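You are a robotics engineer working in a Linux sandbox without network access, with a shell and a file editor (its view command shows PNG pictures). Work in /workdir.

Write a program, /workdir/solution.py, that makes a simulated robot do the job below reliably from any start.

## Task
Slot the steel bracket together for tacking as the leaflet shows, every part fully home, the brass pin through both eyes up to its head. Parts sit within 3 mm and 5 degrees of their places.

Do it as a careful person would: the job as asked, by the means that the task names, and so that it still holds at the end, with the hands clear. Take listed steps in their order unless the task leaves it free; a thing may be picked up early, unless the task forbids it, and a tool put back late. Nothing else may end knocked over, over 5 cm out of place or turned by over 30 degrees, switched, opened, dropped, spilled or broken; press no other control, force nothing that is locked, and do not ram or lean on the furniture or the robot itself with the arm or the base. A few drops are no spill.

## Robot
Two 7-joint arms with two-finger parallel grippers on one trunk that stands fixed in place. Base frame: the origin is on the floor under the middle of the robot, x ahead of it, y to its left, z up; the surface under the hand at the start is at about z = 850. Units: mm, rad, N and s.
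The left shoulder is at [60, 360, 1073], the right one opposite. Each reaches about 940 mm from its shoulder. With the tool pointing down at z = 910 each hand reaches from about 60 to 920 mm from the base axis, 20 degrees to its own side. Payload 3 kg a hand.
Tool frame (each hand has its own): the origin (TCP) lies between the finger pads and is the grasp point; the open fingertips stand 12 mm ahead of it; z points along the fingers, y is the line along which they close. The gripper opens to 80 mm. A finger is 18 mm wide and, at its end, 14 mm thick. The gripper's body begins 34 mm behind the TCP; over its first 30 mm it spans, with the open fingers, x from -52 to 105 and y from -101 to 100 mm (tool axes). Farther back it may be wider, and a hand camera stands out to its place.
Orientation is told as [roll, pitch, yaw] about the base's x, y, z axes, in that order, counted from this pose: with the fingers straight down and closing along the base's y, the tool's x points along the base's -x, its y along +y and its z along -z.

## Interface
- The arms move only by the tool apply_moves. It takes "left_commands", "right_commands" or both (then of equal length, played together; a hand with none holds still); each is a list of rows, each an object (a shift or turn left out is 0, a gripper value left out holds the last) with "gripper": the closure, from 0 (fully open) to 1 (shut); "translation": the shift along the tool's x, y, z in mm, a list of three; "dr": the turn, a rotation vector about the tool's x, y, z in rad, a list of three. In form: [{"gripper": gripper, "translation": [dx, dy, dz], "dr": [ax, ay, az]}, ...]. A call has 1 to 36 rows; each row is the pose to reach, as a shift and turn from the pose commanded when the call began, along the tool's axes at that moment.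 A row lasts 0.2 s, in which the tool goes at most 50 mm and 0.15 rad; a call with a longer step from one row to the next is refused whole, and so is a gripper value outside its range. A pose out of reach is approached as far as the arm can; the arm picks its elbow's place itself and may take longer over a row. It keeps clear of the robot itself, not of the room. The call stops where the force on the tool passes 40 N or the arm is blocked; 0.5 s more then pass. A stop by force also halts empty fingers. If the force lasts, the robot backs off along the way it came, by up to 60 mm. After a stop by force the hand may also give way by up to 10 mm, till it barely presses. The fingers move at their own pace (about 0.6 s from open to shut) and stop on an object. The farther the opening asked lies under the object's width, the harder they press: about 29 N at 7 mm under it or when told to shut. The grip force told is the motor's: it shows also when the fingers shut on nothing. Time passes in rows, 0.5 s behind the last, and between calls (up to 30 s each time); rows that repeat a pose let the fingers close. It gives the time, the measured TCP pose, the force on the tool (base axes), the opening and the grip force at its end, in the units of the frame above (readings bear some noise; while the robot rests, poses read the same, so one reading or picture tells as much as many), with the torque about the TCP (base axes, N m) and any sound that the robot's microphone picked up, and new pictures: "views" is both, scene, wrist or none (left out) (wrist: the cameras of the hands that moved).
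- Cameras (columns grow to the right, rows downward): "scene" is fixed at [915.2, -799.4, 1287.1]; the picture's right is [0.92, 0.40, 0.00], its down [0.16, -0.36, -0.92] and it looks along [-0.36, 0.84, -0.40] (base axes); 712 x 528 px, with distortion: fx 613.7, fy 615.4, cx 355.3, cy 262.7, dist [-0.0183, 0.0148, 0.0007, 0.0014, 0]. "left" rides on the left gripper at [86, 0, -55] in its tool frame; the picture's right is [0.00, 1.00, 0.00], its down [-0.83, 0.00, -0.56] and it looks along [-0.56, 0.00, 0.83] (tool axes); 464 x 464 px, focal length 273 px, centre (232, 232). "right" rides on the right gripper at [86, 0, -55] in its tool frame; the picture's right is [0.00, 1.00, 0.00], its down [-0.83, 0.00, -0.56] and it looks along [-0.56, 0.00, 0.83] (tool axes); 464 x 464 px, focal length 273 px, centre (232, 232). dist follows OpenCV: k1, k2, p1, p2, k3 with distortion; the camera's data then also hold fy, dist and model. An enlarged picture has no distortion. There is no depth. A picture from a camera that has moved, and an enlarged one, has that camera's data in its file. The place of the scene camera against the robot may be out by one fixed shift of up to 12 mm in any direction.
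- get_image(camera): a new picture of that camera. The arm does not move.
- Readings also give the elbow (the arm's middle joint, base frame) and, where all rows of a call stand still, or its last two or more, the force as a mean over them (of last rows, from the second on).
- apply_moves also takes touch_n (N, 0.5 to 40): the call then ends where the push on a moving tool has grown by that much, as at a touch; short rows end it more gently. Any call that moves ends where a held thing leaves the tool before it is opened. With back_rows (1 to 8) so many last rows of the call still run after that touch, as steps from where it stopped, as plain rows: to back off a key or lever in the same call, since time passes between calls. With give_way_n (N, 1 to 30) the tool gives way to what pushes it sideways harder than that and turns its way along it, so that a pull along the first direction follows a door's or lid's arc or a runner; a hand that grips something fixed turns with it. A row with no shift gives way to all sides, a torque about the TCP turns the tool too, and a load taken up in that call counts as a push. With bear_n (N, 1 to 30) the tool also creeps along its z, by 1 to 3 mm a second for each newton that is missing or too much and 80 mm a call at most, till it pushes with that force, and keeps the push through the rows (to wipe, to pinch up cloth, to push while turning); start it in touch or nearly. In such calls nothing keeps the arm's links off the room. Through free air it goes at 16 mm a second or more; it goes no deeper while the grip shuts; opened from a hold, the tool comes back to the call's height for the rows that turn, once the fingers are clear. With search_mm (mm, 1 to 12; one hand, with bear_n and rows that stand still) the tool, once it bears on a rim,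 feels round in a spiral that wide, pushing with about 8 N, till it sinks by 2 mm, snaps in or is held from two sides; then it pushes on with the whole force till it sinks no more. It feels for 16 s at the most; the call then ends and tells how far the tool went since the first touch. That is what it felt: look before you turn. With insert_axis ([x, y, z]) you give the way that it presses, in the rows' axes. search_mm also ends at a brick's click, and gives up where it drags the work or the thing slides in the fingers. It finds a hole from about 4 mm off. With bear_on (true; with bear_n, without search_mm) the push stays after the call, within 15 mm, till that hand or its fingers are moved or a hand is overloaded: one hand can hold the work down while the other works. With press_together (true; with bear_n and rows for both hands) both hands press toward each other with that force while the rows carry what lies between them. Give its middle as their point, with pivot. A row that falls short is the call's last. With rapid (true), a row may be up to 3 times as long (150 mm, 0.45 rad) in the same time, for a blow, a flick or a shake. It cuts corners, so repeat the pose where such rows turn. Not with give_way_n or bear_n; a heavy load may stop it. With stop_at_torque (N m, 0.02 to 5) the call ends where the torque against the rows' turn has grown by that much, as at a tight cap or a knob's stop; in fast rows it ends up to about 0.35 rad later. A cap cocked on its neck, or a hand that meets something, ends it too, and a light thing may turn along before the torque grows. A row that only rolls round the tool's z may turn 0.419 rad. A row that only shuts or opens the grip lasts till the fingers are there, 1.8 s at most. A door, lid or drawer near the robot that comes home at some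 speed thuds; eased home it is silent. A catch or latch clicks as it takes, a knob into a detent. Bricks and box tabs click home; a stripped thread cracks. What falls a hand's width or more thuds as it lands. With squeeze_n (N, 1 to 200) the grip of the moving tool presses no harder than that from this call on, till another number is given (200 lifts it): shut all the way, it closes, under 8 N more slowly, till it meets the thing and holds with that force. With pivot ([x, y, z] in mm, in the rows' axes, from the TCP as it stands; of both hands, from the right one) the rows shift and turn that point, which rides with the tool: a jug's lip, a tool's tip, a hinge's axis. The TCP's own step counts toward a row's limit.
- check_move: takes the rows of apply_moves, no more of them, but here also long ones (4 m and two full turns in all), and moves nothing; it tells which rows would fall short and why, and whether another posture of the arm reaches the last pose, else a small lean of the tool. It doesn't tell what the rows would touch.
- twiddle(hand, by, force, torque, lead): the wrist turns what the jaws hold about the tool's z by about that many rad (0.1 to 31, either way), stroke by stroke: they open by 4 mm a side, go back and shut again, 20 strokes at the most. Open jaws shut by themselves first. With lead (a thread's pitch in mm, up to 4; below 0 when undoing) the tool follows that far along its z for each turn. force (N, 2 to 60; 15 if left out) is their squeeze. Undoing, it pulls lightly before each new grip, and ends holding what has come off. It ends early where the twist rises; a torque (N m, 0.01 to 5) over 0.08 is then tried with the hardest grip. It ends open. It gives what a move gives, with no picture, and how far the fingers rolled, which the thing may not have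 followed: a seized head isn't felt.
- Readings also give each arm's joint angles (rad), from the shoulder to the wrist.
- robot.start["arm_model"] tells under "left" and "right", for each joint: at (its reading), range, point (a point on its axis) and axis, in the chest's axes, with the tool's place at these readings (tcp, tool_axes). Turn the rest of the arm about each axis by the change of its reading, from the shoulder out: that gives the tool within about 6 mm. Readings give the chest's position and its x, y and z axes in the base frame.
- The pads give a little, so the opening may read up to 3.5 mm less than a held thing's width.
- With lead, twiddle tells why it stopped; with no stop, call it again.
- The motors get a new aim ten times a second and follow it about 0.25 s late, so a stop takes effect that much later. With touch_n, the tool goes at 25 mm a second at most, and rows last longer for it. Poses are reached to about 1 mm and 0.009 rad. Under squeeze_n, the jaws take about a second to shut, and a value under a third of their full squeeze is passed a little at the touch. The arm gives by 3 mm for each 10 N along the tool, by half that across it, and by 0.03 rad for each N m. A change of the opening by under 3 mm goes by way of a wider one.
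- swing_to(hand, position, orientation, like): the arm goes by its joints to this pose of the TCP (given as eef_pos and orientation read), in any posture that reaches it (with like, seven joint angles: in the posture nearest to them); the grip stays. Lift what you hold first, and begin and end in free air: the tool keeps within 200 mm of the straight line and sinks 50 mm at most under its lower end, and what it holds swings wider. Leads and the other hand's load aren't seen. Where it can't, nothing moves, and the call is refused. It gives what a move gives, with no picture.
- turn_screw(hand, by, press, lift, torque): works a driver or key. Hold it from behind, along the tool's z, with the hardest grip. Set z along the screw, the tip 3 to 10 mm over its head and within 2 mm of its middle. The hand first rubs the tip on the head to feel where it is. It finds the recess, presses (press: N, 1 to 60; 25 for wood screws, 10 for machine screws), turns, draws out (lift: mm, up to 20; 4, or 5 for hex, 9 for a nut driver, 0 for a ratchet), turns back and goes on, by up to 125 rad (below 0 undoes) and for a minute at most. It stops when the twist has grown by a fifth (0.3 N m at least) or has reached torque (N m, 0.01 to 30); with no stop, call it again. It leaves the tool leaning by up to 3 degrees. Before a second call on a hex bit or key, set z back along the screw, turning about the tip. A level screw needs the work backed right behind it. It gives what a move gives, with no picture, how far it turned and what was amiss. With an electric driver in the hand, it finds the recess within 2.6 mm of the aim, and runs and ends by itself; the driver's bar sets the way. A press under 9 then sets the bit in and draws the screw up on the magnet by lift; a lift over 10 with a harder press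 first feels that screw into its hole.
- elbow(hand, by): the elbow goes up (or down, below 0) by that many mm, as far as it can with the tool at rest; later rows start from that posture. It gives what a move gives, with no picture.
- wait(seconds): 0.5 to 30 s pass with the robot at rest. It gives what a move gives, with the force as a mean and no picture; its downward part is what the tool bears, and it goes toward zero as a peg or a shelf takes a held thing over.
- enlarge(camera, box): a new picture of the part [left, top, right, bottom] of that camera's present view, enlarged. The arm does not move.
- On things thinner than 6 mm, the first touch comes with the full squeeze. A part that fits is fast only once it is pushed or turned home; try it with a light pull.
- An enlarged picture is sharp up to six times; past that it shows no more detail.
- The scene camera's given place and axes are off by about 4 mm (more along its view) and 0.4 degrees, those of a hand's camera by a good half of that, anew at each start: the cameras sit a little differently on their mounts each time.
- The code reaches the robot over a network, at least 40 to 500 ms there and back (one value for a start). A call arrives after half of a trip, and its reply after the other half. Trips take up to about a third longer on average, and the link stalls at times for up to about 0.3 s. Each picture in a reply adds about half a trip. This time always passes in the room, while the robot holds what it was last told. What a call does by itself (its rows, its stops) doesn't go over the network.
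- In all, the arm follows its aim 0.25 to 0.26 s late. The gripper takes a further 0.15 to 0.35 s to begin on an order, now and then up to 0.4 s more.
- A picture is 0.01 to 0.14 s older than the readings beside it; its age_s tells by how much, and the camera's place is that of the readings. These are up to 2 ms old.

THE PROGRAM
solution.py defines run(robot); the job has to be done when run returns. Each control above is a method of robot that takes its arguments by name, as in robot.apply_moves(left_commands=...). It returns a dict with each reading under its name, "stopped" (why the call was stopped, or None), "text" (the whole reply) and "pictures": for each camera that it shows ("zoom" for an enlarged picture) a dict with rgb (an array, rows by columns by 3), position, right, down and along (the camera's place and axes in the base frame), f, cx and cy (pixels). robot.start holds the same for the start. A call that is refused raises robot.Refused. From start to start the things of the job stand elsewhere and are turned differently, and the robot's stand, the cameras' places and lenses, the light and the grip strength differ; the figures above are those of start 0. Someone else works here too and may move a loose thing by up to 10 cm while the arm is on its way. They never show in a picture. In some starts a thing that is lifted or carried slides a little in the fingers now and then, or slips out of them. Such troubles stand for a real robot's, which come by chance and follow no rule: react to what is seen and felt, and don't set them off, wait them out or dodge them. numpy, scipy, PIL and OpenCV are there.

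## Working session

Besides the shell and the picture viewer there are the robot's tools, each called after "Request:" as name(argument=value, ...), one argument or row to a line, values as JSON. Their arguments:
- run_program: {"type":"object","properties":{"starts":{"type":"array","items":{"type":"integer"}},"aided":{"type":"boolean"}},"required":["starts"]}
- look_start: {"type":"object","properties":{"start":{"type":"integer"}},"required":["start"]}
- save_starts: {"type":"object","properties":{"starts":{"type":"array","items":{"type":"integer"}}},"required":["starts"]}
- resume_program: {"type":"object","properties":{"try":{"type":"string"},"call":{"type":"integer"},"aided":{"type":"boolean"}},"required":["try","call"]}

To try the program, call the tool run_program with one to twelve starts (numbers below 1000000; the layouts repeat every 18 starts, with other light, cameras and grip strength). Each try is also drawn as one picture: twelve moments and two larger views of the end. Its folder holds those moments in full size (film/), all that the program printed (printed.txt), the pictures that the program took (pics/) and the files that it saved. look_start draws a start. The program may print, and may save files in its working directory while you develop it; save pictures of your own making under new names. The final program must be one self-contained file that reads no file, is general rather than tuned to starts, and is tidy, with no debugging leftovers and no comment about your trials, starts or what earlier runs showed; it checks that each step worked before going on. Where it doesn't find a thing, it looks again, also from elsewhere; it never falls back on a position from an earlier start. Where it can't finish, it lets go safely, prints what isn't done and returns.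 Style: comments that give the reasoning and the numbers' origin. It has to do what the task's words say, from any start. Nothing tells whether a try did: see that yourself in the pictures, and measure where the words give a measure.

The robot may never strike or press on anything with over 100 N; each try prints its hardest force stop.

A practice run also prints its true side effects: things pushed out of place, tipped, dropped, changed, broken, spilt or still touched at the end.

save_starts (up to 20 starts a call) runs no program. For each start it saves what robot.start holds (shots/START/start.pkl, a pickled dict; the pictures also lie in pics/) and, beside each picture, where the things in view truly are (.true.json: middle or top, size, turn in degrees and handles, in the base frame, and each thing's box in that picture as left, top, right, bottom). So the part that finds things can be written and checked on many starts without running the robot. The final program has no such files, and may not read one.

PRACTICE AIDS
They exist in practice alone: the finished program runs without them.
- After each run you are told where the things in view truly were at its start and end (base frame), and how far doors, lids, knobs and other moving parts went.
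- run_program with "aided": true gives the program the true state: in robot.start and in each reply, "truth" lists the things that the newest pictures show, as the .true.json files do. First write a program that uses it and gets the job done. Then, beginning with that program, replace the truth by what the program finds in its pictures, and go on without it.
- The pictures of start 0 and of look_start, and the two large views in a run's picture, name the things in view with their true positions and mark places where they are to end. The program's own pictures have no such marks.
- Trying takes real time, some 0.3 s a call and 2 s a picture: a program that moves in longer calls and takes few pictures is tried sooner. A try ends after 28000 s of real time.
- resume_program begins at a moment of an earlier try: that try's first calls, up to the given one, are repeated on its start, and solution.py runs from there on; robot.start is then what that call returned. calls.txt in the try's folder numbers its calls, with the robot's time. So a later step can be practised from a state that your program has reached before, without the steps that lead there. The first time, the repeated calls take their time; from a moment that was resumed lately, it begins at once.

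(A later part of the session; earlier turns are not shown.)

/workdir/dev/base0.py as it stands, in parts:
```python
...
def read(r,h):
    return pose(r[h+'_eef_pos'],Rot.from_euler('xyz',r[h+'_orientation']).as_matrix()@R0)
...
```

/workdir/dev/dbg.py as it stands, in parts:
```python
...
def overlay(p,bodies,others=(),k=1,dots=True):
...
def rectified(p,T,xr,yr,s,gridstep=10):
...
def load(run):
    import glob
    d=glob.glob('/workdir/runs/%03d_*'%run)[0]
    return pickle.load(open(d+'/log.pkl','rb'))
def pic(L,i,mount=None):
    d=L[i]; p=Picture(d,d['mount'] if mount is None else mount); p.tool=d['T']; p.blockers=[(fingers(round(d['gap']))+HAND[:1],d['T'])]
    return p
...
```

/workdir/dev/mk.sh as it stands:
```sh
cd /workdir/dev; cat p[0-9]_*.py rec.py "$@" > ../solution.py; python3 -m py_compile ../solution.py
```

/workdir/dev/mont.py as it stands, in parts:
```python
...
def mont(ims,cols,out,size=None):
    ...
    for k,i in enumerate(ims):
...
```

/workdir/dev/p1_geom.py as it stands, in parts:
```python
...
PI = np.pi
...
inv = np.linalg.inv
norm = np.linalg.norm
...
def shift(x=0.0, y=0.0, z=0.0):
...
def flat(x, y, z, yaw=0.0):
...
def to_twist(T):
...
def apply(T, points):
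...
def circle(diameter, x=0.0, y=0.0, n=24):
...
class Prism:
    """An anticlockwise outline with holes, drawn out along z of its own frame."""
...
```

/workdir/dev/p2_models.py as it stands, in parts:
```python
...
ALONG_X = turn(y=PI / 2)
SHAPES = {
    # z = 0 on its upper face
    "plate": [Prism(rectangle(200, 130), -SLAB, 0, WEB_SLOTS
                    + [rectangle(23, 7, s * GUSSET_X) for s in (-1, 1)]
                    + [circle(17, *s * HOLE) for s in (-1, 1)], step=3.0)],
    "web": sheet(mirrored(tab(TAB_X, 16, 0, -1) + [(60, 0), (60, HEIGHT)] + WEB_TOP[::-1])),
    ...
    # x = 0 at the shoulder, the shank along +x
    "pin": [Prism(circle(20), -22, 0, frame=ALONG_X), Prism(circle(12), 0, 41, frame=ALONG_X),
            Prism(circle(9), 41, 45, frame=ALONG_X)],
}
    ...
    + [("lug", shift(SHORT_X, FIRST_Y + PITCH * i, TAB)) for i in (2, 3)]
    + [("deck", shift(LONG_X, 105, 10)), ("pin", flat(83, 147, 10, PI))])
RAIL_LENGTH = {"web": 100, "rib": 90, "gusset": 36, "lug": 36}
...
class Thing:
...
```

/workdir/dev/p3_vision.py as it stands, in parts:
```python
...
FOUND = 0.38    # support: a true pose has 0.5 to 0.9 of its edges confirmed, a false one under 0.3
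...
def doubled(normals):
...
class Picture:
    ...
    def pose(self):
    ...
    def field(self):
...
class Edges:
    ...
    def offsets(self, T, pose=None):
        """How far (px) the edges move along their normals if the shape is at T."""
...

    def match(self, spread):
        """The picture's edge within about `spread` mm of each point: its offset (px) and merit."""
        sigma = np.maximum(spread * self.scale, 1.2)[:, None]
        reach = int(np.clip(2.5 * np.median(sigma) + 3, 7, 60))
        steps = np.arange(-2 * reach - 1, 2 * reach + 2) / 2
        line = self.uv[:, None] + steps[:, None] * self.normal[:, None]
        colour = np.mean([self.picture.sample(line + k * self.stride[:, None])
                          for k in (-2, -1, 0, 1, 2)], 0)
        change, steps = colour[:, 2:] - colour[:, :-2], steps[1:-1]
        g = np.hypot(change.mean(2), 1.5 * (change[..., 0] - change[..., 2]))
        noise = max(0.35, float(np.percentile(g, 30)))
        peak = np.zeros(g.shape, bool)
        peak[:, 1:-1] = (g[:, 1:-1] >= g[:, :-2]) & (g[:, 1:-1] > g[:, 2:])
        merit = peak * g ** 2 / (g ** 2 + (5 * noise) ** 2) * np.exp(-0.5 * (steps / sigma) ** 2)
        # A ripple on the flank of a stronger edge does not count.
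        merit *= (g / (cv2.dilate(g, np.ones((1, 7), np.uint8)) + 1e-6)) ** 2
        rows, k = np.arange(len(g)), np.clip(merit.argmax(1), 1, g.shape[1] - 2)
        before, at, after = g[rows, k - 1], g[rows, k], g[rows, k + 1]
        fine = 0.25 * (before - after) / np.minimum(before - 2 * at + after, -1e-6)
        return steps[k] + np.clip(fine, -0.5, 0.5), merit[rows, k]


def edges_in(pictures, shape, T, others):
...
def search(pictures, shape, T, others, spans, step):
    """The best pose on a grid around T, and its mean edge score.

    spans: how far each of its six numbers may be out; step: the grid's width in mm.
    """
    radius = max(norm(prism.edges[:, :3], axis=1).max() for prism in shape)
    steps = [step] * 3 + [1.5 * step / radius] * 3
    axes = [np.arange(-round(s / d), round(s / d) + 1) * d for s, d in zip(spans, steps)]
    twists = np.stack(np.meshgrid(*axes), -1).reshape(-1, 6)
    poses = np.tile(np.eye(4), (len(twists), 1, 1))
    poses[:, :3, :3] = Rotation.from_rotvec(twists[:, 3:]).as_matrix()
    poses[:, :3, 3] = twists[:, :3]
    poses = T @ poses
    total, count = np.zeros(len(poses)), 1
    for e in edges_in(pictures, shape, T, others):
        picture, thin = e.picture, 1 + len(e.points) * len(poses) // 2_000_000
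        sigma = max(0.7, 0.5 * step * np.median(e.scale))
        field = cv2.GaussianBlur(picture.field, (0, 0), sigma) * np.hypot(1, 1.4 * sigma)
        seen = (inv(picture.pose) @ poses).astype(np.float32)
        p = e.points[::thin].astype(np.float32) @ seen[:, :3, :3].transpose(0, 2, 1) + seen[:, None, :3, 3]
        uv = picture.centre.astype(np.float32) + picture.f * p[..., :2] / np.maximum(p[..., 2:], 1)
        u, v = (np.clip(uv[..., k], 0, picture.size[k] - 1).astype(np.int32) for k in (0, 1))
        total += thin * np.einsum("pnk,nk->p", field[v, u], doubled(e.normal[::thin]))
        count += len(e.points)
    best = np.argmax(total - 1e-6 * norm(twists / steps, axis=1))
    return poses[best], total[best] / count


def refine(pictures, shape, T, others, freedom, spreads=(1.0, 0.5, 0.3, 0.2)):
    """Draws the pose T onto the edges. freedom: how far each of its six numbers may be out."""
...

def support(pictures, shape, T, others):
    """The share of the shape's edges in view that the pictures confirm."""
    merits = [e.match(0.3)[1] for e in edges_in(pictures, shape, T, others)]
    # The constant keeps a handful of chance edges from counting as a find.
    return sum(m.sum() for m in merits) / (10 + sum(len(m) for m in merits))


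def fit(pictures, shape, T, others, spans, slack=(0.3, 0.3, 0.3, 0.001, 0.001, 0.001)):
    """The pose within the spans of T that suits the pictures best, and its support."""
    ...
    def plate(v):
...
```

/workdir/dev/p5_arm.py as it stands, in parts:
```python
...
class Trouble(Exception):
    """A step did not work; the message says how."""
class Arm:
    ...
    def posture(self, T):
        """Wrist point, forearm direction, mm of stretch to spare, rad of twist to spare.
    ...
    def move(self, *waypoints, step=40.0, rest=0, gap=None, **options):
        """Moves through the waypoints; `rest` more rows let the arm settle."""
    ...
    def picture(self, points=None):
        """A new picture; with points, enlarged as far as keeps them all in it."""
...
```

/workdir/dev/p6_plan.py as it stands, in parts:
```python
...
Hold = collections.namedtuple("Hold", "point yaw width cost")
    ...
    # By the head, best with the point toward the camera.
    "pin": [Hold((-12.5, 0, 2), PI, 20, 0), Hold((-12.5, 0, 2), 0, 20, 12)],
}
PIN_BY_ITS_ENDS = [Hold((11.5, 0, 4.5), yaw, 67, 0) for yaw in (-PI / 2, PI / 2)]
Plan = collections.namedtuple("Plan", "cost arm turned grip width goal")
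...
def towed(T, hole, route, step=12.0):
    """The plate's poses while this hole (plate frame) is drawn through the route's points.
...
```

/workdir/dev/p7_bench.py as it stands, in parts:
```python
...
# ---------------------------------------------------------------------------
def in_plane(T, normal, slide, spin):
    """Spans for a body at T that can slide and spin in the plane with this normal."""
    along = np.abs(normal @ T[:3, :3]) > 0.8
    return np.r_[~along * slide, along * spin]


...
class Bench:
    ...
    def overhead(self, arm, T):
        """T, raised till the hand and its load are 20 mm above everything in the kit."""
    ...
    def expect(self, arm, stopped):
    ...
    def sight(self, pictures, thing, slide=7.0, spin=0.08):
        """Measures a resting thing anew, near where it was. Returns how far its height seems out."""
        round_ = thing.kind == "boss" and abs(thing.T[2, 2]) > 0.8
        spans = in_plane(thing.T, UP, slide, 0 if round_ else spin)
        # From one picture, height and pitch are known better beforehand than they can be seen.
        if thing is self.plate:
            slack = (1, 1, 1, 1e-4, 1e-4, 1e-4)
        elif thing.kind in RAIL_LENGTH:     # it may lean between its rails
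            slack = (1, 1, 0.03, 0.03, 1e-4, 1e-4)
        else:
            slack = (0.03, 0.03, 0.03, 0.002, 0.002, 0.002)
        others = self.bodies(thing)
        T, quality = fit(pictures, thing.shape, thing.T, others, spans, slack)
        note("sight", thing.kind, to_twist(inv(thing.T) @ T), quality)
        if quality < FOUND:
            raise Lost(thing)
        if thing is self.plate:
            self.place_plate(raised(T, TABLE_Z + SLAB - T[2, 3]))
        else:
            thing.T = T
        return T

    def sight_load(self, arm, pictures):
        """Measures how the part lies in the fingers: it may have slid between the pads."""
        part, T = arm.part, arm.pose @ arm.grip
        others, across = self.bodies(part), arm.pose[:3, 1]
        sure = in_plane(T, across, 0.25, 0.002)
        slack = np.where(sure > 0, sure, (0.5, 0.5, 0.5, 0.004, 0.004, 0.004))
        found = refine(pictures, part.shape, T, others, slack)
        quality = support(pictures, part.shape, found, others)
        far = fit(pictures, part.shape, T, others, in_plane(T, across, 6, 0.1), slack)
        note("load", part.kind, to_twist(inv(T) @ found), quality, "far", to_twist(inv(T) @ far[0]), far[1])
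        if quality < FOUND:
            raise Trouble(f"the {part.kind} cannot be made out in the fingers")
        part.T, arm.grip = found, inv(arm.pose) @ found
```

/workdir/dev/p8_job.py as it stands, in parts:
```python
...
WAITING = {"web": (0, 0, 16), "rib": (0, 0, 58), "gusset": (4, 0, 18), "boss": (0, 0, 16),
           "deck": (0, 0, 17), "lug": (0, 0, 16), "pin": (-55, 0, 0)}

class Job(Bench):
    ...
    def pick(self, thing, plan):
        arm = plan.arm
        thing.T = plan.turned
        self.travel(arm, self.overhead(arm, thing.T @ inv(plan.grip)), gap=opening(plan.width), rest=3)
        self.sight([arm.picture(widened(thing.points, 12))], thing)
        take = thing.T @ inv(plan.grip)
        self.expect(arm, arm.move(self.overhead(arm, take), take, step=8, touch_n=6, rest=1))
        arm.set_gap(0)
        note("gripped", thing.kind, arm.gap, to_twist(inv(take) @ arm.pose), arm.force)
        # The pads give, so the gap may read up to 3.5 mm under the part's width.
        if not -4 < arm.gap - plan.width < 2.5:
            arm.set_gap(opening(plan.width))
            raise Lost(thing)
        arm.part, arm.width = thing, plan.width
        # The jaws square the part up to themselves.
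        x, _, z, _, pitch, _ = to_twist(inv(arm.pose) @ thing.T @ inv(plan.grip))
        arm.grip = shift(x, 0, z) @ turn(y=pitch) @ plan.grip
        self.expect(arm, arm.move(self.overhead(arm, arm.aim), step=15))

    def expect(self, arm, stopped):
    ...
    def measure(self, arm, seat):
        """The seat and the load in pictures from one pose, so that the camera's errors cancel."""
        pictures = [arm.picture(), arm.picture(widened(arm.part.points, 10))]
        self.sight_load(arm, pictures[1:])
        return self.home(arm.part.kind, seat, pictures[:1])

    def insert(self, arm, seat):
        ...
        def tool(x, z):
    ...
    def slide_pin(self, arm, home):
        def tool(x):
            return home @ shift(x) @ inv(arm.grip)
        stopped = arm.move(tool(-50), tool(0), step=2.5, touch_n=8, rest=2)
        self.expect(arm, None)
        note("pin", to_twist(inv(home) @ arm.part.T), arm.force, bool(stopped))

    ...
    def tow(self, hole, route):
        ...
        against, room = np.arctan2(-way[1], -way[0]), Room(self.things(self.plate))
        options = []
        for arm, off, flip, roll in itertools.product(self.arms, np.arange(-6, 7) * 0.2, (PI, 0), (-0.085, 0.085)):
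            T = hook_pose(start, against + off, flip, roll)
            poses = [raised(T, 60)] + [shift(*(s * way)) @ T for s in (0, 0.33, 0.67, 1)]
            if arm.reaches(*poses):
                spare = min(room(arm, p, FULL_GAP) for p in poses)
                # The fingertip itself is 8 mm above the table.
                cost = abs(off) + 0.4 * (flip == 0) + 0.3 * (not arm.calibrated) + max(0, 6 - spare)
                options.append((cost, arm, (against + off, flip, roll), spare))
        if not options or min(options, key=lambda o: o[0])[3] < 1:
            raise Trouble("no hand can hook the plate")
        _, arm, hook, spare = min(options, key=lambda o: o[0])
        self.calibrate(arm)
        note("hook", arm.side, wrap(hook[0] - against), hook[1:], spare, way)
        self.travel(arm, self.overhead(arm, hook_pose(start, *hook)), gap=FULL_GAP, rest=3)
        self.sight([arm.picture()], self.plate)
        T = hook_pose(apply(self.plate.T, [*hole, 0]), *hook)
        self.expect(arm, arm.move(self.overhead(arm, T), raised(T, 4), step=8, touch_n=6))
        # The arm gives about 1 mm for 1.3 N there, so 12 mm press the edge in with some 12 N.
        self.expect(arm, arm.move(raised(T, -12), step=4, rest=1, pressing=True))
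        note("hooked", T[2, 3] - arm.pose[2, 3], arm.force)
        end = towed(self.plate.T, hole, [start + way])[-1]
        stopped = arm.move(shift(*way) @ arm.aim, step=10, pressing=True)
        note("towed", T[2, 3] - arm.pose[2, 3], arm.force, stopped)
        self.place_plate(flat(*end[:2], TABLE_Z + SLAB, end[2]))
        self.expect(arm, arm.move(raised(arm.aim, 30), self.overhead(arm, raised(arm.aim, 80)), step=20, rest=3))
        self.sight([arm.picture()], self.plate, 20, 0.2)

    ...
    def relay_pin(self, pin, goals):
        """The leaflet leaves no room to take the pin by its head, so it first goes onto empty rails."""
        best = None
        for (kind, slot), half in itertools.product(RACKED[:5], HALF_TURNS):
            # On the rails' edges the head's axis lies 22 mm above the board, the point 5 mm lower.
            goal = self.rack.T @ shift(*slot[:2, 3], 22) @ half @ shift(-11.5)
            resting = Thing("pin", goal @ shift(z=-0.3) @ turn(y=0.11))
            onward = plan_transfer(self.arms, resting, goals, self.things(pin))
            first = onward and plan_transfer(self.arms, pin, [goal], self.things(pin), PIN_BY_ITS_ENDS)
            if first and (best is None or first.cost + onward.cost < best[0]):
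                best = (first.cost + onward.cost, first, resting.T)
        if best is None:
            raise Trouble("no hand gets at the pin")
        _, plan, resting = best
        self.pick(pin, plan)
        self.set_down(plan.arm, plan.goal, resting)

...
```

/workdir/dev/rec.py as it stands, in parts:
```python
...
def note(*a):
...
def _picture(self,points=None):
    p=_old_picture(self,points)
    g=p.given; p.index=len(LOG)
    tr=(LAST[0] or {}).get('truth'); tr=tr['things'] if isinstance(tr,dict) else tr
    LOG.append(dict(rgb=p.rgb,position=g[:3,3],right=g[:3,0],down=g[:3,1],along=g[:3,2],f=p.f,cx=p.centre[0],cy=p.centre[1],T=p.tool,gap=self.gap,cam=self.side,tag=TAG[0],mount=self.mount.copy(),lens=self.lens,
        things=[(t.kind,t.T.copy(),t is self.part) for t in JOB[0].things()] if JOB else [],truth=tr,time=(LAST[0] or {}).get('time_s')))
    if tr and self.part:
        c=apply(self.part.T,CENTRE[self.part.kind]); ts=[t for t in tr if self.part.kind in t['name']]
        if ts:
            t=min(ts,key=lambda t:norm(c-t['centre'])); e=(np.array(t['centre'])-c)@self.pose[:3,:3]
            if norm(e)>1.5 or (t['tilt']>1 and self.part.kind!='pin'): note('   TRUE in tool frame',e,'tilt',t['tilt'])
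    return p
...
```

View /workdir/pics/v.png

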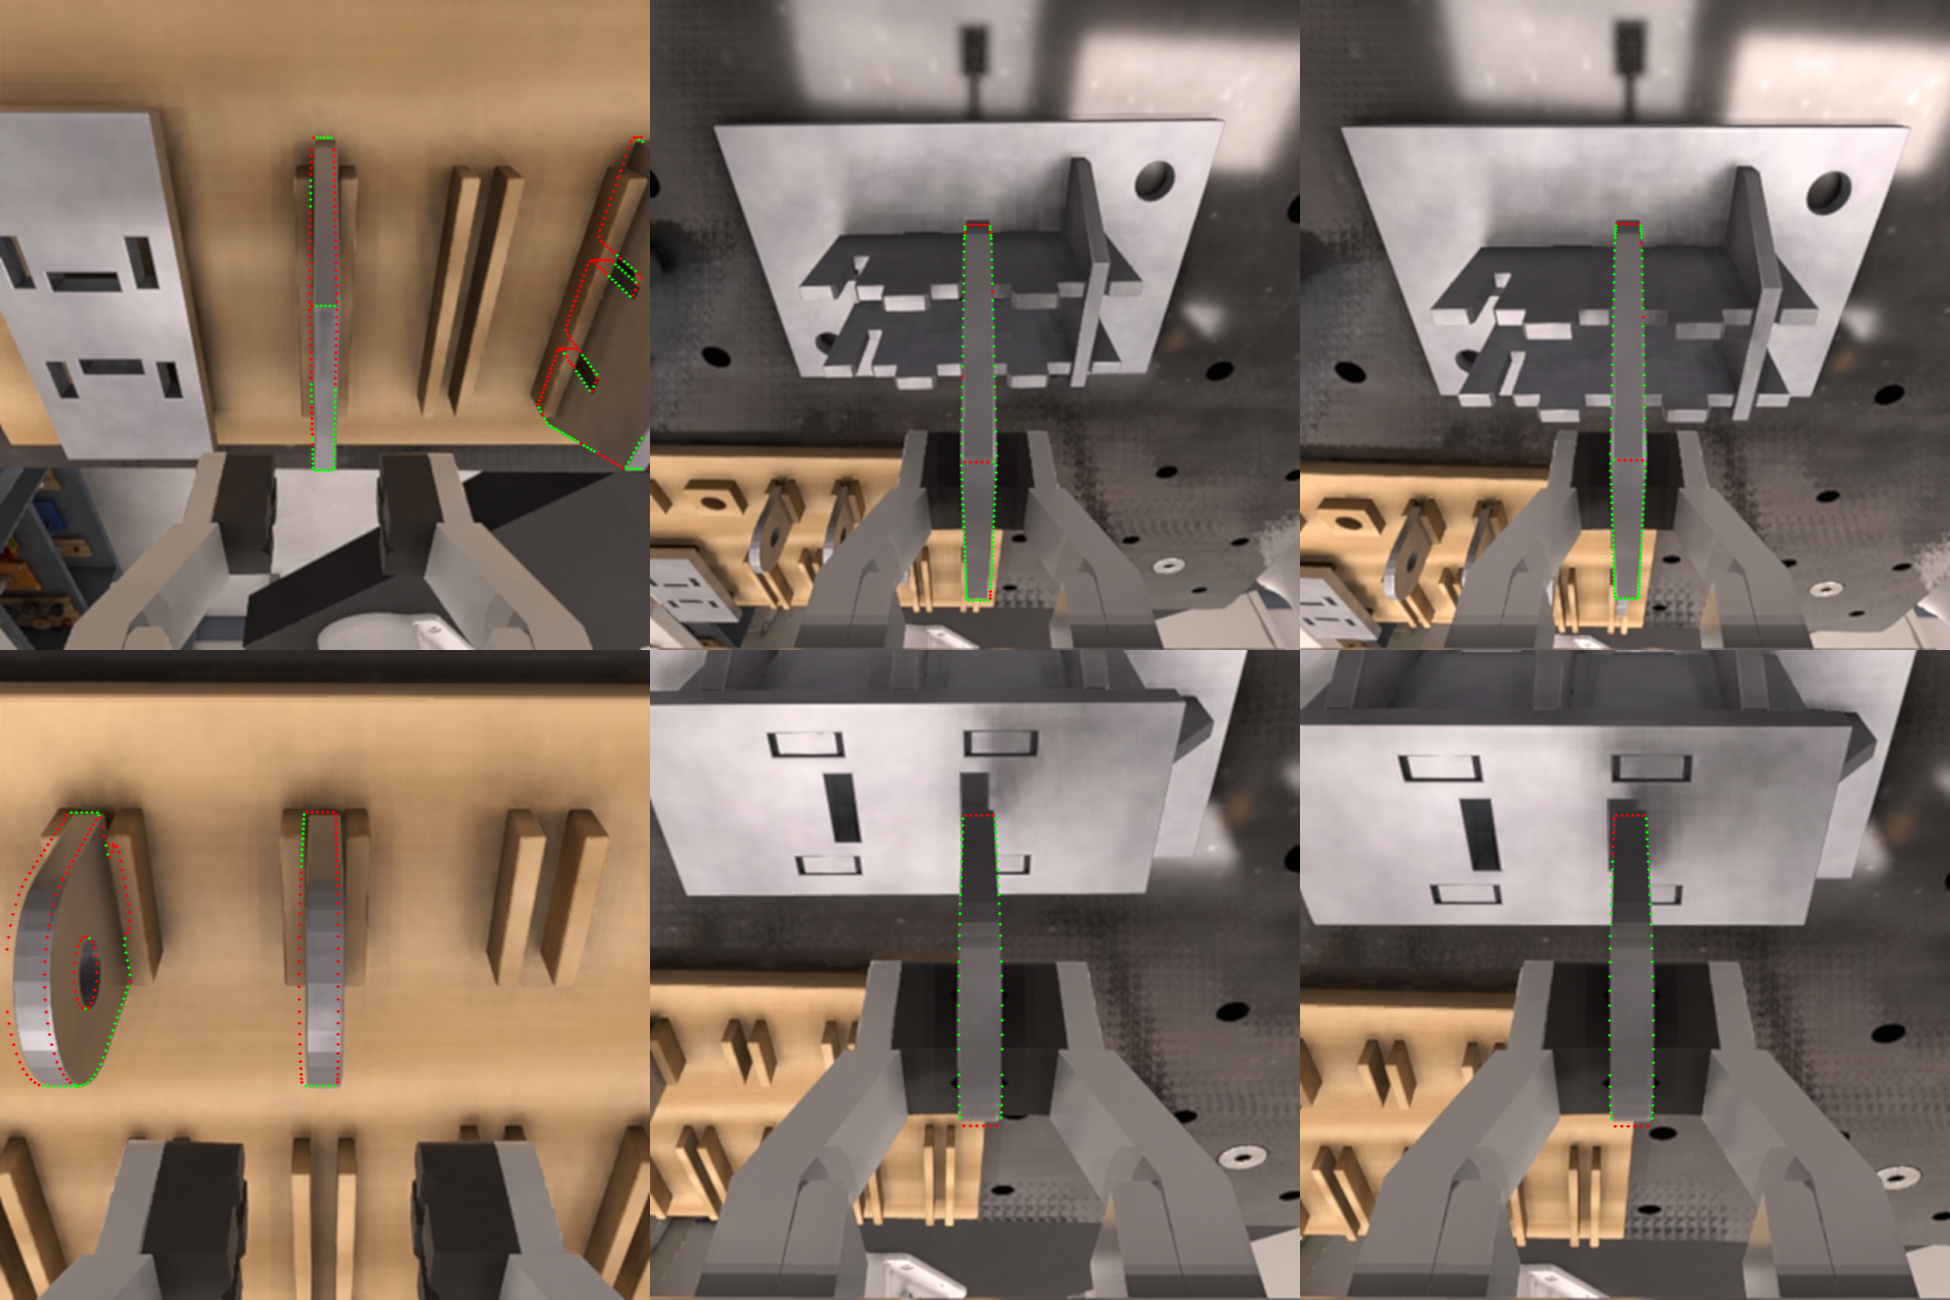

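```bash
cd /workdir/dev; cat > b4.py <<'EOF'
from dbg import *
L=pickle.load(open('/workdir/runs/012_start3/log.pkl','rb'))
L8=pickle.load(open('/workdir/runs/012_start8/log.pkl','rb'))
ims=[]
p=pic(L,109); th=L[109]['things']; T=[T for k,T,h in th if k=='pin'][0]
print([t for t in L[109]['truth'] if 'pin' in t['name']], apply(T,(11.5,0,0)))
ims.append(overlay(p,[(SHAPES['pin'],T)],k=1.5))
ims.append(rectified(p,T,(-30,55),(-42,43),8.2,5))
for i in (65,67):
    p=pic(L8,i); th=L8[i]['things']
    ims.append(overlay(p,[(SHAPES[k],T) for k,T,h in th if h],[(SHAPES[k],T) for k,T,h in th if not h and k!='fixtures'],k=1.5))
mont(ims,2,'/workdir/pics/v.png')
CENTRE={'web':(0,0,25),'rib':(0,0,25),'gusset':(1,0,18.25),'lug':(0,0,18.25),'deck':(0,0,4),'boss':(0,0,3.25),'pin':(11.5,0,0),'plate':(0,0,-4)}
for i in range(10,len(L8)):
    d=L8[i]
    for kind,T,held in d['things']:
        if held and i%2:
            c=apply(T,CENTRE[kind]); ts=[t for t in d['truth'] if kind in t['name']]
            t=min(ts,key=lambda t:norm(c-t['centre'])); e=(np.array(t['centre'])-c)@d['T'][:3,:3]
            print(i,kind,np.round(e,1),t['tilt'],end=' | ')
EOF
python3 b4.py
```

```text
[{'name': 'brass lining pin', 'centre': [678.0, 10.0, 872.0], 'size': [20.0, 20.0, 67.0], 'yaw': -131.0, 'tilt': 90, 'foot_top_z': [862.0, 882.0]}] [677.281  10.695 872.   ]
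11 boss [-1.6 -0.5  0.6] 0 | 15 web [-0.2 -1.2  0.2] 0 | 17 web [-0.2 -0.1  0.2] 0 | 19 web [-0.  -0.8 -0.1] 0 | 23 web [ 0.4 -0.3 -0.2] 0 | 25 web [ 0.4 -0.3 -0.2] 0 | 27 web [ 0.  -0.6 -0. ] 0 | 31 rib [ 1.7 -1.5  0.5] 0 | 33 rib [ 0.7 -1.1 -0. ] 0 | 35 rib [ 0.1 -0.9  0.4] 0 | 39 rib [ 1.4 -1.1 -0.2] 0 | 41 rib [ 1.3 -0.7  0.1] 0 | 43 rib [ 0.9 -0.6  0.1] 0 | 47 rib [ 0.9 -1.6 -0.3] 0 | 49 rib [ 0.5 -1.3  0.7] 0 | 51 rib [ 0.1 -1.   0.4] 0 | 55 gusset [ 0.3 -0.8  0.3] 0 | 57 gusset [-0.2 -0.2 -0.2] 0 | 59 gusset [-0.4  0.4  0.6] 0 | 63 gusset [ 0.3 -0.8 -0.4] 0 | 65 gusset [-0.5  0.2  0.3] 0 | 67 gusset [-0.9 -0.2  0.1] 0 | 
```

View /workdir/pics/v.png

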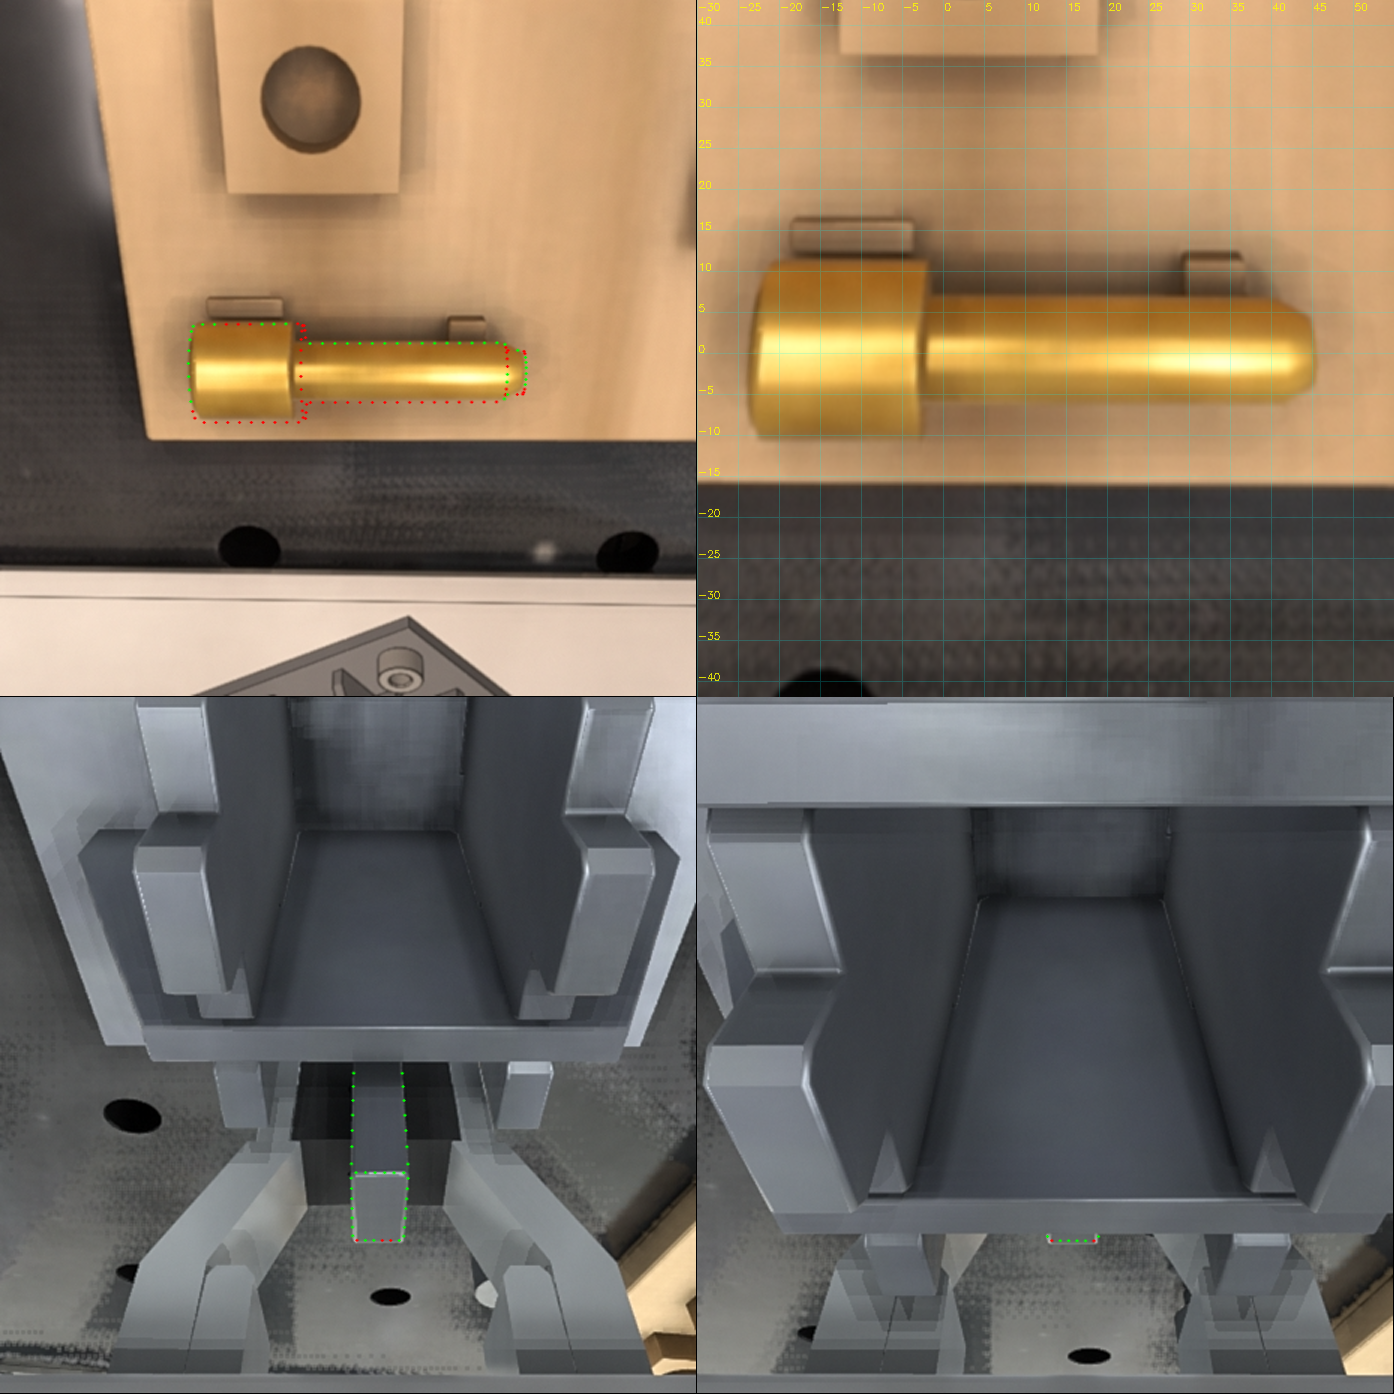

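```bash
cd /workdir/dev; python3 - <<'EOF'
s=open('p2_models.py').read()
s=s.replace('Prism(circle(20), -22, 0, frame=ALONG_X)','Prism(circle(20), -20, 0, frame=ALONG_X)').replace('Prism(circle(9), 41, 45, frame=ALONG_X)','Prism(circle(9), 41, 47, frame=ALONG_X)')
s=s.replace('flat(83, 147, 10, PI)','flat(86, 147, 10, PI)')
open('p2_models.py','w').write(s)

s=open('p3_vision.py').read()
s=s.replace('''    def match(self, spread):''','''    def weights(self, T, spans):
        """How much each point tells of a shift along the axes that have a span, from 0 to 1."""
        return norm([self.offsets(T @ shift(*axis)) / self.scale
                     for axis, span in zip(np.eye(3), spans) if span], axis=0)

    def match(self, spread):''')
s=s.replace('''        total += thin * np.einsum("pnk,nk->p", field[v, u], doubled(e.normal[::thin]))
        count += len(e.points)
''','''        weights = e.weights(T, spans)
        total += thin * np.einsum("pnk,nk->p", field[v, u], (doubled(e.normal) * weights[:, None])[::thin])
        count += weights.sum()
''')
s=s.replace('''def support(pictures, shape, T, others):
    """The share of the shape's edges in view that the pictures confirm."""
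    merits = [e.match(0.3)[1] for e in edges_in(pictures, shape, T, others)]
    # The constant keeps a handful of chance edges from counting as a find.
    return sum(m.sum() for m in merits) / (10 + sum(len(m) for m in merits))
''','''def support(pictures, shape, T, others, spans=(1, 1, 1)):
    """The share of the shape's edges in view that the pictures confirm."""
    confirmed, expected = 0, 10     # a handful of chance edges is no find
    for e in edges_in(pictures, shape, T, others):
        weights = e.weights(T, spans)
        confirmed, expected = confirmed + e.match(0.3)[1] @ weights, expected + weights.sum()
    return confirmed / expected


def exposure(pictures, thing, others):
    """The share of the thing's edge points that the pictures should show; about 0.4 at best."""
    return sum(len(e.points) for e in edges_in(pictures, *thing.body, others)) / len(thing.edges)
''')
open('p3_vision.py','w').write(s)

s=open('p6_plan.py').read()
s=s.replace('Hold((-12.5, 0, 2), PI, 20, 0), Hold((-12.5, 0, 2), 0, 20, 12)','Hold((-12, 0, 2), PI, 20, 0), Hold((-12, 0, 2), 0, 20, 12)').replace('Hold((11.5, 0, 4.5)','Hold((13.5, 0, 4.5)')
open('p6_plan.py','w').write(s)

s=open('p7_bench.py').read()
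a=s.index('        sure = in_plane(T, across, 0.25, 0.002)')
s=s[:a]+'''        if exposure(pictures, part, others) < HIDDEN:
            return note("load hidden", exposure(pictures, part, others))
        # A sheet is seen edge on, so only its corners tell where it is between the pads. Each
        # further freedom is therefore granted only if the corners then fit clearly better.
        plane = in_plane(T, across, 1, 0)
        slack = np.where(in_plane(T, across, 1, 1) > 0, [0.25] * 3 + [0.002] * 3, [0.5] * 3 + [0.004] * 3)
        found = refine(pictures, part.shape, T, others, slack)
        best = support(pictures, part.shape, found, others, plane)
        said = ["%.2f" % best]
        for slide, spin, lead in ((7, 0, 0.05), (7, 0.15, 0.12)):
            other = fit(pictures, part.shape, T, others, in_plane(T, across, slide, spin), slack)[0]
            quality = support(pictures, part.shape, other, others, plane)
            said += [to_twist(inv(T) @ other)[[0, 2, 4]], quality]
            if quality > best + lead:
                found, best = other, quality
        quality = support(pictures, part.shape, found, others)
        note("load", part.kind, to_twist(inv(T) @ found), quality, "|", *said)
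        if quality < FOUND:
            raise Trouble(f"the {part.kind} cannot be made out in the fingers")
        part.T, arm.grip = found, inv(arm.pose) @ found
'''
s=s.replace('''        T, quality = fit(pictures, thing.shape, thing.T, others, spans, slack)
        note("sight", thing.kind, to_twist(inv(thing.T) @ T), quality)''','''        seen = exposure(pictures, thing, others)
        if seen < HIDDEN:
            note("hidden", thing.kind, seen)
            return thing.T
        T, quality = fit(pictures, thing.shape, thing.T, others, spans, slack)
        note("sight", thing.kind, to_twist(inv(thing.T) @ T), quality, "exposure", seen)''')
s=s.replace('''def in_plane(''','''HIDDEN = 0.08       # exposure under which a picture tells nothing of a thing


def in_plane(''',1)
open('p7_bench.py','w').write(s)

s=open('p8_job.py').read()
s=s.replace('"pin": (-55, 0, 0)','"pin": (-56, 0, 0)').replace('shift(-11.5)','shift(-13.5)').replace('tool(-50), tool(0)','tool(-51), tool(0)')
s=s.replace('''        self.expect(arm, arm.move(self.overhead(arm, arm.aim), step=15))
''','''        arm.picture()
        self.expect(arm, arm.move(self.overhead(arm, arm.aim), step=15))
        arm.picture()
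''')
s=s.replace('''+ max(0, 6 - spare)
''','''+ max(0, 6 - spare)
                cost += 5 * max(0, *(arm.posture(p)[1] @ p[:3, 2] - 0.8 for p in poses))
''')
s=s.replace('''        end = towed(self.plate.T, hole, [start + way])[-1]
        stopped = arm.move(shift(*way) @ arm.aim, step=10, pressing=True)
        note("towed", T[2, 3] - arm.pose[2, 3], arm.force, stopped)
''','''        before = arm.pose[:3, 3]
        stopped = arm.move(shift(*way) @ arm.aim, step=5, pressing=True)
        note("towed", T[2, 3] - arm.pose[2, 3], arm.force, stopped)
        end = towed(self.plate.T, hole, [start + arm.pose[:3, 3] - before])[-1]
''')
open('p8_job.py','w').write(s)
s=open('rec.py').read()
s=s.replace("'pin':(11.5,0,0)","'pin':(13.5,0,0)").replace("if norm(e)>1.5 or","if norm(e[[0,2]])>1.5 or")
open('rec.py','w').write(s)
EOF
cat > b5.py <<'EOF'
from dbg import *
import time
CENTRE={'web':(0,0,25),'rib':(0,0,25),'gusset':(1,0,18.25),'lug':(0,0,18.25),'deck':(0,0,4),'boss':(0,0,3.25),'pin':(13.5,0,0),'plate':(0,0,-4)}
exec(open('rec.py').read().split('class Proxy')[0])
class A: pass
for run in sys.argv[1:]:
  L=pickle.load(open('/workdir/runs/%s/log.pkl'%run,'rb'))
  for i in range(10,len(L)):
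    d=L[i]
    if not any(h for _,_,h in d['things']) or d['f']<280 and i+1<len(L) and np.allclose(L[i+1]['T'],d['T'],atol=.3) and d['f']<L[i+1]['f']: continue
    b=Bench.__new__(Bench); b.fixed=[]; b.plate=None; b.parts=[Thing(k,T) for k,T,h in d['things']]
    a=A(); a.part=[t for t,(k,T,h) in zip(b.parts,d['things']) if h][0]; a.pose=d['T']; a.grip=inv(a.pose)@a.part.T
    t0=time.time()
    try: b.sight_load(a,[pic(L,i)])
    except Trouble as e: print(e)
    kind=a.part.kind; c=apply(a.part.T,CENTRE[kind]); ts=[t for t in d['truth'] if kind in t['name']]
    t=min(ts,key=lambda t:norm(c-t['centre'])); e=(np.array(t['centre'])-c)@d['T'][:3,:3]
    print(i,np.round(e[[0,2]],1),NOTES[-1][5:],'%.1fs'%(time.time()-t0))
EOF
python3 b5.py 012_start3 | cut -c1-170
```

```text
load boss [ 0.099 -0.067  0.109  0.001 -0.001  0.   ] 0.4888799715040189 | 0.48 [ 0.623 -0.219 -0.001] 0.4819606170093823 [ 0.862 -0.179 -0.019] 0.5250780397547808Traceback (most recent call last):
  File "/workdir/dev/b5.py", line 18, in <module>
    print(i,np.round(e[[0,2]],1),NOTES[-1][5:],'%.1fs'%(time.time()-t0))
                                 ~~~~~^^^^
IndexError: list index out of range
```

```bash
cd /workdir/dev; sed -i "s/^class A: pass/import dbg; dbg.note=note\nclass A: pass/" b5.py; sed -i "s/print(i,np.round(e\[\[0,2\]\],1),NOTES\[-1\]\[5:\]/print(i,np.round(e[[0,2]],1),NOTES[-1][10:].split('[')[0],NOTES[-1].split(']',2)[-1]/" b5.py; python3 b5.py 012_start3 | cut -c1-170
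```

```text
11 [-1. -0.] boss   0.49 | 0.48 [0.6 -0.2 -0.001] 0.48 [0.9 -0.2 -0.019] 0.53 0.2s
14 [-0.6  0.4] web   0.76 | 0.61 [-1.0 -0.2 -0.003] 0.72 [-1.0 -0.2 -0.004] 0.73 0.4s
15 [-0.6  0.4] web   0.77 | 0.61 [-1.0 -0.2 -0.002] 0.72 [-1.0 -0.2 -0.004] 0.74 0.5s
16 [-0.4  0.2] web   0.76 | 0.61 [-0.9 0.4 0.001] 0.71 [-0.9 0.4 0.001] 0.72 0.4s
17 [-0.4  0.2] web   0.77 | 0.62 [-0.9 0.4 0.001] 0.72 [-0.9 0.4 0.001] 0.72 0.4s
18 [-0.7  0.2] web   0.71 | 0.63 [-0.9 0.4 -0.000] 0.71 [-0.8 0.3 -0.001] 0.70 0.5s
19 [-0.7  0.1] web   0.71 | 0.62 [-0.9 0.4 -0.000] 0.70 [-0.8 0.3 -0.001] 0.70 0.6s
22 [-0.2  0.1] web   0.77 | 0.60 [-1.3 -0.2 0.001] 0.70 [-1.3 -0.2 0.002] 0.70 0.4s
23 [-0.2  0.1] web   0.77 | 0.61 [-1.3 -0.2 0.001] 0.70 [-1.3 -0.2 0.002] 0.70 0.4s
24 [-0.6 -0.4] web   0.74 | 0.63 [-1.0 0.4 0.001] 0.70 [-1.0 0.4 0.004] 0.72 0.6s
25 [-0.6 -0.4] web   0.74 | 0.62 [-1.0 0.4 0.001] 0.70 [-1.0 0.3 0.004] 0.72 0.5s
26 [ 0.5 -0.3] web   0.69 | 0.64 [-0.4 0.1 -0.000] 0.66 [-0.099 0.022 -0.000] 0.63 0.4s
27 [ 0.5 -0.3] web   0.69 | 0.64 [-0.4 0.1 -0.001] 0.67 [-0.048 0.016 -0.001] 0.63 0.5s
30 [4.2 1.6] rib   0.80 | 0.30 [0.035 1.8 0.000] 0.53 [-2.1 2.0 -0.068] 0.55 0.3s
31 [4.3 1.6] rib   0.79 | 0.29 [0.048 1.7 0.000] 0.53 [-3.4 0.9 0.034] 0.54 0.3s
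32 [-1.2  5. ] rib   0.60 | 0.31 [-4.2 5.4 -0.000] 0.48 [-2.0 3.7 -0.1] 0.51 0.3s
33 [-1.2  5.1] rib   0.60 | 0.29 [-4.2 5.4 -0.000] 0.48 [-1.9 3.7 -0.1] 0.51 0.3s
34 [0.8 1.6] rib   0.74 | 0.25 [-2.7 1.5 -0.000] 0.38 [-3.6 -0.1 -0.080] 0.39 0.3s
35 [0.8 1.7] rib   0.73 | 0.26 [-2.7 1.6 -0.000] 0.37 [-3.5 -0.2 -0.080] 0.40 0.3s
38 [ 0.9 -0.5] rib   0.76 | 0.37 [-1.2 0.059 -0.000] 0.55 [-2.0 0.6 0.033] 0.54 0.3s
39 [ 0.9 -0.5] rib   0.74 | 0.38 [-1.2 0.098 -0.000] 0.54 [-2.0 0.7 0.032] 0.53 0.3s
40 [ 1.1 -0.5] rib   0.79 | 0.39 [-1.1 0.4 -0.001] 0.56 [-0.6 5.1 -0.1] 0.52 0.3s
41 [ 1.1 -0.5] rib   0.79 | 0.39 [-1.1 0.4 -0.001] 0.56 [-0.6 5.1 -0.1] 0.52 0.3s
42 [ 1.9 -0.4] rib   0.77 | 0.47 [-2.1 1.0 0.001] 0.45 [-0.008 1.3 0.091] 0.55 0.3s
43 [ 2.  -0.4] rib   0.78 | 0.47 [-2.1 1.0 0.001] 0.47 [-0.030 1.3 0.092] 0.55 0.3s
46 [-0.3 -0.5] rib   0.83 | 0.63 [-0.3 0.3 -0.000] 0.61 [4.5 -1.8 -0.024] 0.59 0.3s
47 [-0.2 -0.5] rib   0.82 | 0.61 [-0.3 0.2 -0.000] 0.59 [4.5 -1.8 -0.024] 0.57 0.3s
48 [-0.1  0.5] rib   0.84 | 0.65 [-0.064 0.078 -0.000] 0.65 [-0.056 0.1 -0.001] 0.66 0.4s
49 [-0.1 -0.4] rib   0.84 | 0.65 [-0.064 0.078 -0.000] 0.65 [-0.056 0.1 -0.001] 0.66 0.4s
50 [-0.1  0. ] rib   0.84 | 0.58 [-0.4 0.2 0.001] 0.58 [-0.9 0.4 0.004] 0.52 0.3s
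51 [-0.2  0. ] rib   0.83 | 0.58 [-0.009 0.019 -0.000] 0.57 [-0.7 0.4 0.002] 0.56 0.4s
55 [ 0.9 -0.5] gusset   0.63 | 0.46 [-0.067 -0.5 0.000] 0.45 [3.6 2.6 -0.002] 0.31 0.4s
57 [ 0.4 -0.1] gusset   0.70 | 0.48 [1.5 0.5 0.000] 0.46 [3.1 0.9 -0.013] 0.46 0.3s
59 [0.7 0.1] gusset   0.74 | 0.53 [-0.028 0.008 -0.000] 0.52 [-0.1 4.6 0.1] 0.30 0.3s
63 [-0.2  0.3] gusset   0.77 | 0.62 [0.1 -0.098 -0.001] 0.62 [-0.1 0.7 -0.012] 0.65 0.3s
65 [-0.6 -0. ] gusset   0.73 | 0.54 [-1.1 1.1 0.000] 0.56 [4.6 -1.0 -0.069] 0.49 0.2s
67 [0.1 0.2] hidden 0.07  load hidden 0.07 0.0s
71 [ 0.2 -0. ] boss   0.51 | 0.48 [1.9 -1.9 0.000] 0.51 [0.2 0.015 -0.023] 0.55 0.3s
73 [-0.1  0.1] boss   0.49 | 0.45 [-0.3 0.3 -0.000] 0.45 [0.072 0.063 -0.018] 0.54 0.3s
75 [0.4 0.3] boss   0.50 | 0.49 [-1.3 0.8 -0.000] 0.43 [4.9 -3.0 -0.065] 0.49 0.3s
79 [ 1.4 -0. ] boss   0.50 | 0.46 [1.6 -1.7 0.001] 0.50 [-0.021 0.064 -0.015] 0.51 0.3s
81 [1.2 0.4] boss   0.50 | 0.46 [-1.2 0.7 -0.001] 0.49 [0.1 -0.025 -0.016] 0.54 0.3s
83 [0.7 0.4] boss   0.55 | 0.52 [-1.2 0.7 -0.000] 0.46 [4.2 -2.6 -0.059] 0.50 0.3s
86 [-0.   0.3] deck   0.71 | 0.67 [-0.9 -0.078 -0.001] 0.68 [-0.9 -0.083 -0.001] 0.68 0.6s
87 [-0.7  0.2] deck   0.71 | 0.68 [-0.9 -0.077 -0.001] 0.68 [-0.9 -0.083 -0.001] 0.68 0.5s
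88 [-0.7  0.4] deck   0.73 | 0.70 [-0.2 0.043 0.000] 0.70 [-0.2 0.043 -0.000] 0.70 0.5s
89 [-0.7  0.4] deck   0.73 | 0.70 [-0.1 0.038 0.000] 0.70 [-0.1 0.039 0.000] 0.70 0.5s
90 [-0.8  0.2] deck   0.77 | 0.74 [-0.2 -0.1 -0.002] 0.74 [-0.1 -0.1 -0.002] 0.74 0.5s
91 [-0.8  0.1] deck   0.77 | 0.74 [-0.2 -0.088 -0.002] 0.74 [-0.1 -0.097 -0.002] 0.74 0.7s
95 [ 1.4 -0.3] lug   0.75 | 0.14 [2.4 -1.9 -0.000] 0.33 [-0.7 0.4 -0.056] 0.46 0.3s
97 [-2.2  1.6] lug   0.66 | 0.15 [-4.8 1.6 0.000] 0.50 [-6.2 1.0 0.1] 0.50 0.3s
99 [-1.6  1.3] lug   0.72 | 0.17 [-4.1 1.1 0.000] 0.56 [-4.6 0.7 0.057] 0.56 0.2s
103 [-0.4  0.4] lug   0.75 | 0.51 [-4.0 2.1 0.000] 0.55 [-6.0 1.5 0.2] 0.55 0.2s
105 [-0.1 -0.4] lug   0.75 | 0.56 [0.083 -0.021 -0.000] 0.55 [-1.2 -0.6 0.1] 0.56 0.2s
107 [0.4 0.2] lug   0.70 | 0.49 [-1.5 0.7 0.000] 0.49 [0.3 0.075 -0.017] 0.49 0.3s
```

```bash
cd /workdir/dev; python3 - <<'EOF'
s=open('p7_bench.py').read()
s=s.replace('''        for slide, spin, lead in ((7, 0, 0.05), (7, 0.15, 0.12)):
            other = fit(pictures, part.shape, T, others, in_plane(T, across, slide, spin), slack)[0]
''','''        for spans, lead in ((plane * (7, 7, 0, 0, 0, 0), 0.05), (plane * 7, 0.12)):
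            other = fit(pictures, part.shape, T, others, spans, slack)[0]
''')
open('p7_bench.py','w').write(s)
EOF
python3 b5.py 012_start3 | cut -c1-170 | awk 'NR%2==1'; sh mk.sh aid.py
```

```text
11 [-1. -0.] boss   0.49 | 0.48 [0.4 0.057 -0.001] 0.48 [0.6 -0.2 -0.001] 0.48 0.3s
15 [-0.6  0.4] web   0.76 | 0.61 [-1.0 -0.2 -0.002] 0.72 [-1.0 -0.2 -0.002] 0.72 0.4s
17 [-0.3  0.2] web   0.77 | 0.62 [-0.8 0.3 0.000] 0.72 [-0.9 0.4 0.001] 0.72 0.4s
19 [-0.6  0.1] web   0.71 | 0.62 [-0.8 0.3 -0.001] 0.69 [-0.9 0.4 -0.000] 0.70 0.4s
23 [-0.2  0.1] web   0.78 | 0.61 [-1.3 -0.2 0.001] 0.71 [-1.3 -0.2 0.001] 0.70 0.4s
25 [ 0.4 -0.8] web   0.71 | 0.62 [-0.5 0.1 0.000] 0.67 [-1.0 0.4 0.001] 0.70 0.3s
27 [ 0.5 -0.3] web   0.69 | 0.64 [-0.059 0.008 -0.000] 0.64 [-0.4 0.1 -0.001] 0.67 0.3s
31 [1.6 0.1] rib   0.78 | 0.29 [-2.6 0.2 -0.000] 0.55 [0.048 1.7 0.000] 0.53 0.2s
33 [ 0.5 -0.2] rib   0.78 | 0.29 [-2.5 0.075 0.001] 0.55 [-4.2 5.4 -0.000] 0.48 0.2s
35 [1.3 0. ] rib   0.77 | 0.26 [-2.2 -0.080 0.000] 0.52 [-2.7 1.6 -0.000] 0.37 0.2s
39 [ 0.9 -0.5] rib   0.76 | 0.38 [-1.2 0.079 -0.000] 0.55 [-1.2 0.098 -0.000] 0.54 0.2s
41 [ 1.1 -0.6] rib   0.78 | 0.39 [-1.0 0.3 -0.001] 0.55 [-1.1 0.4 -0.001] 0.56 0.2s
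43 [ 2.  -0.4] rib   0.78 | 0.47 [-0.8 0.4 -0.000] 0.50 [-2.1 1.0 0.001] 0.47 0.2s
47 [-0.2 -0.5] rib   0.82 | 0.61 [-0.2 0.2 -0.000] 0.61 [-0.3 0.2 -0.000] 0.59 0.2s
49 [-0.1 -0.4] rib   0.84 | 0.65 [-0.051 0.079 -0.000] 0.65 [-0.064 0.078 -0.000] 0.65 0.2s
51 [-0.2  0. ] rib   0.83 | 0.58 [-0.2 0.1 0.001] 0.58 [-0.009 0.019 -0.000] 0.57 0.3s
57 [ 0.4 -0.1] gusset   0.70 | 0.48 [-0.029 -0.045 0.000] 0.48 [1.5 0.5 0.000] 0.46 0.2s
63 [-0.2  0.3] gusset   0.77 | 0.62 [0.079 -0.028 -0.001] 0.62 [0.1 -0.098 -0.001] 0.62 0.2s
67 [0.1 0.2] hidden 0.07  load hidden 0.07 0.0s
73 [-0.1  0.1] boss   0.49 | 0.45 [-0.2 0.2 -0.000] 0.45 [-0.3 0.3 -0.000] 0.45 0.2s
79 [ 1.4 -0. ] boss   0.50 | 0.46 [-0.2 0.1 -0.001] 0.46 [1.6 -1.7 0.001] 0.50 0.2s
83 [0.7 0.4] boss   0.55 | 0.52 [-0.6 0.2 -0.001] 0.46 [-1.2 0.7 -0.000] 0.46 0.2s
87 [-0.7  0.2] deck   0.71 | 0.68 [-0.9 -0.072 -0.001] 0.68 [-0.9 -0.077 -0.001] 0.68 0.3s
89 [-0.7  0.4] deck   0.73 | 0.70 [-0.1 0.039 0.000] 0.70 [-0.1 0.038 0.000] 0.70 0.3s
91 [-0.8  0.1] deck   0.77 | 0.74 [-0.2 -0.086 -0.002] 0.74 [-0.2 -0.088 -0.002] 0.74 0.3s
97 [-2.2  1.6] lug   0.66 | 0.15 [-7.4 0.009 0.000] 0.32 [-4.8 1.6 0.000] 0.50 0.2s
103 [-0.4  0.4] lug   0.75 | 0.51 [-2.6 0.002 0.000] 0.34 [-4.0 2.1 0.000] 0.55 0.2s
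107 [0.4 0.2] lug   0.70 | 0.49 [0.1 -0.072 -0.000] 0.49 [-1.5 0.7 0.000] 0.49 0.2s
```

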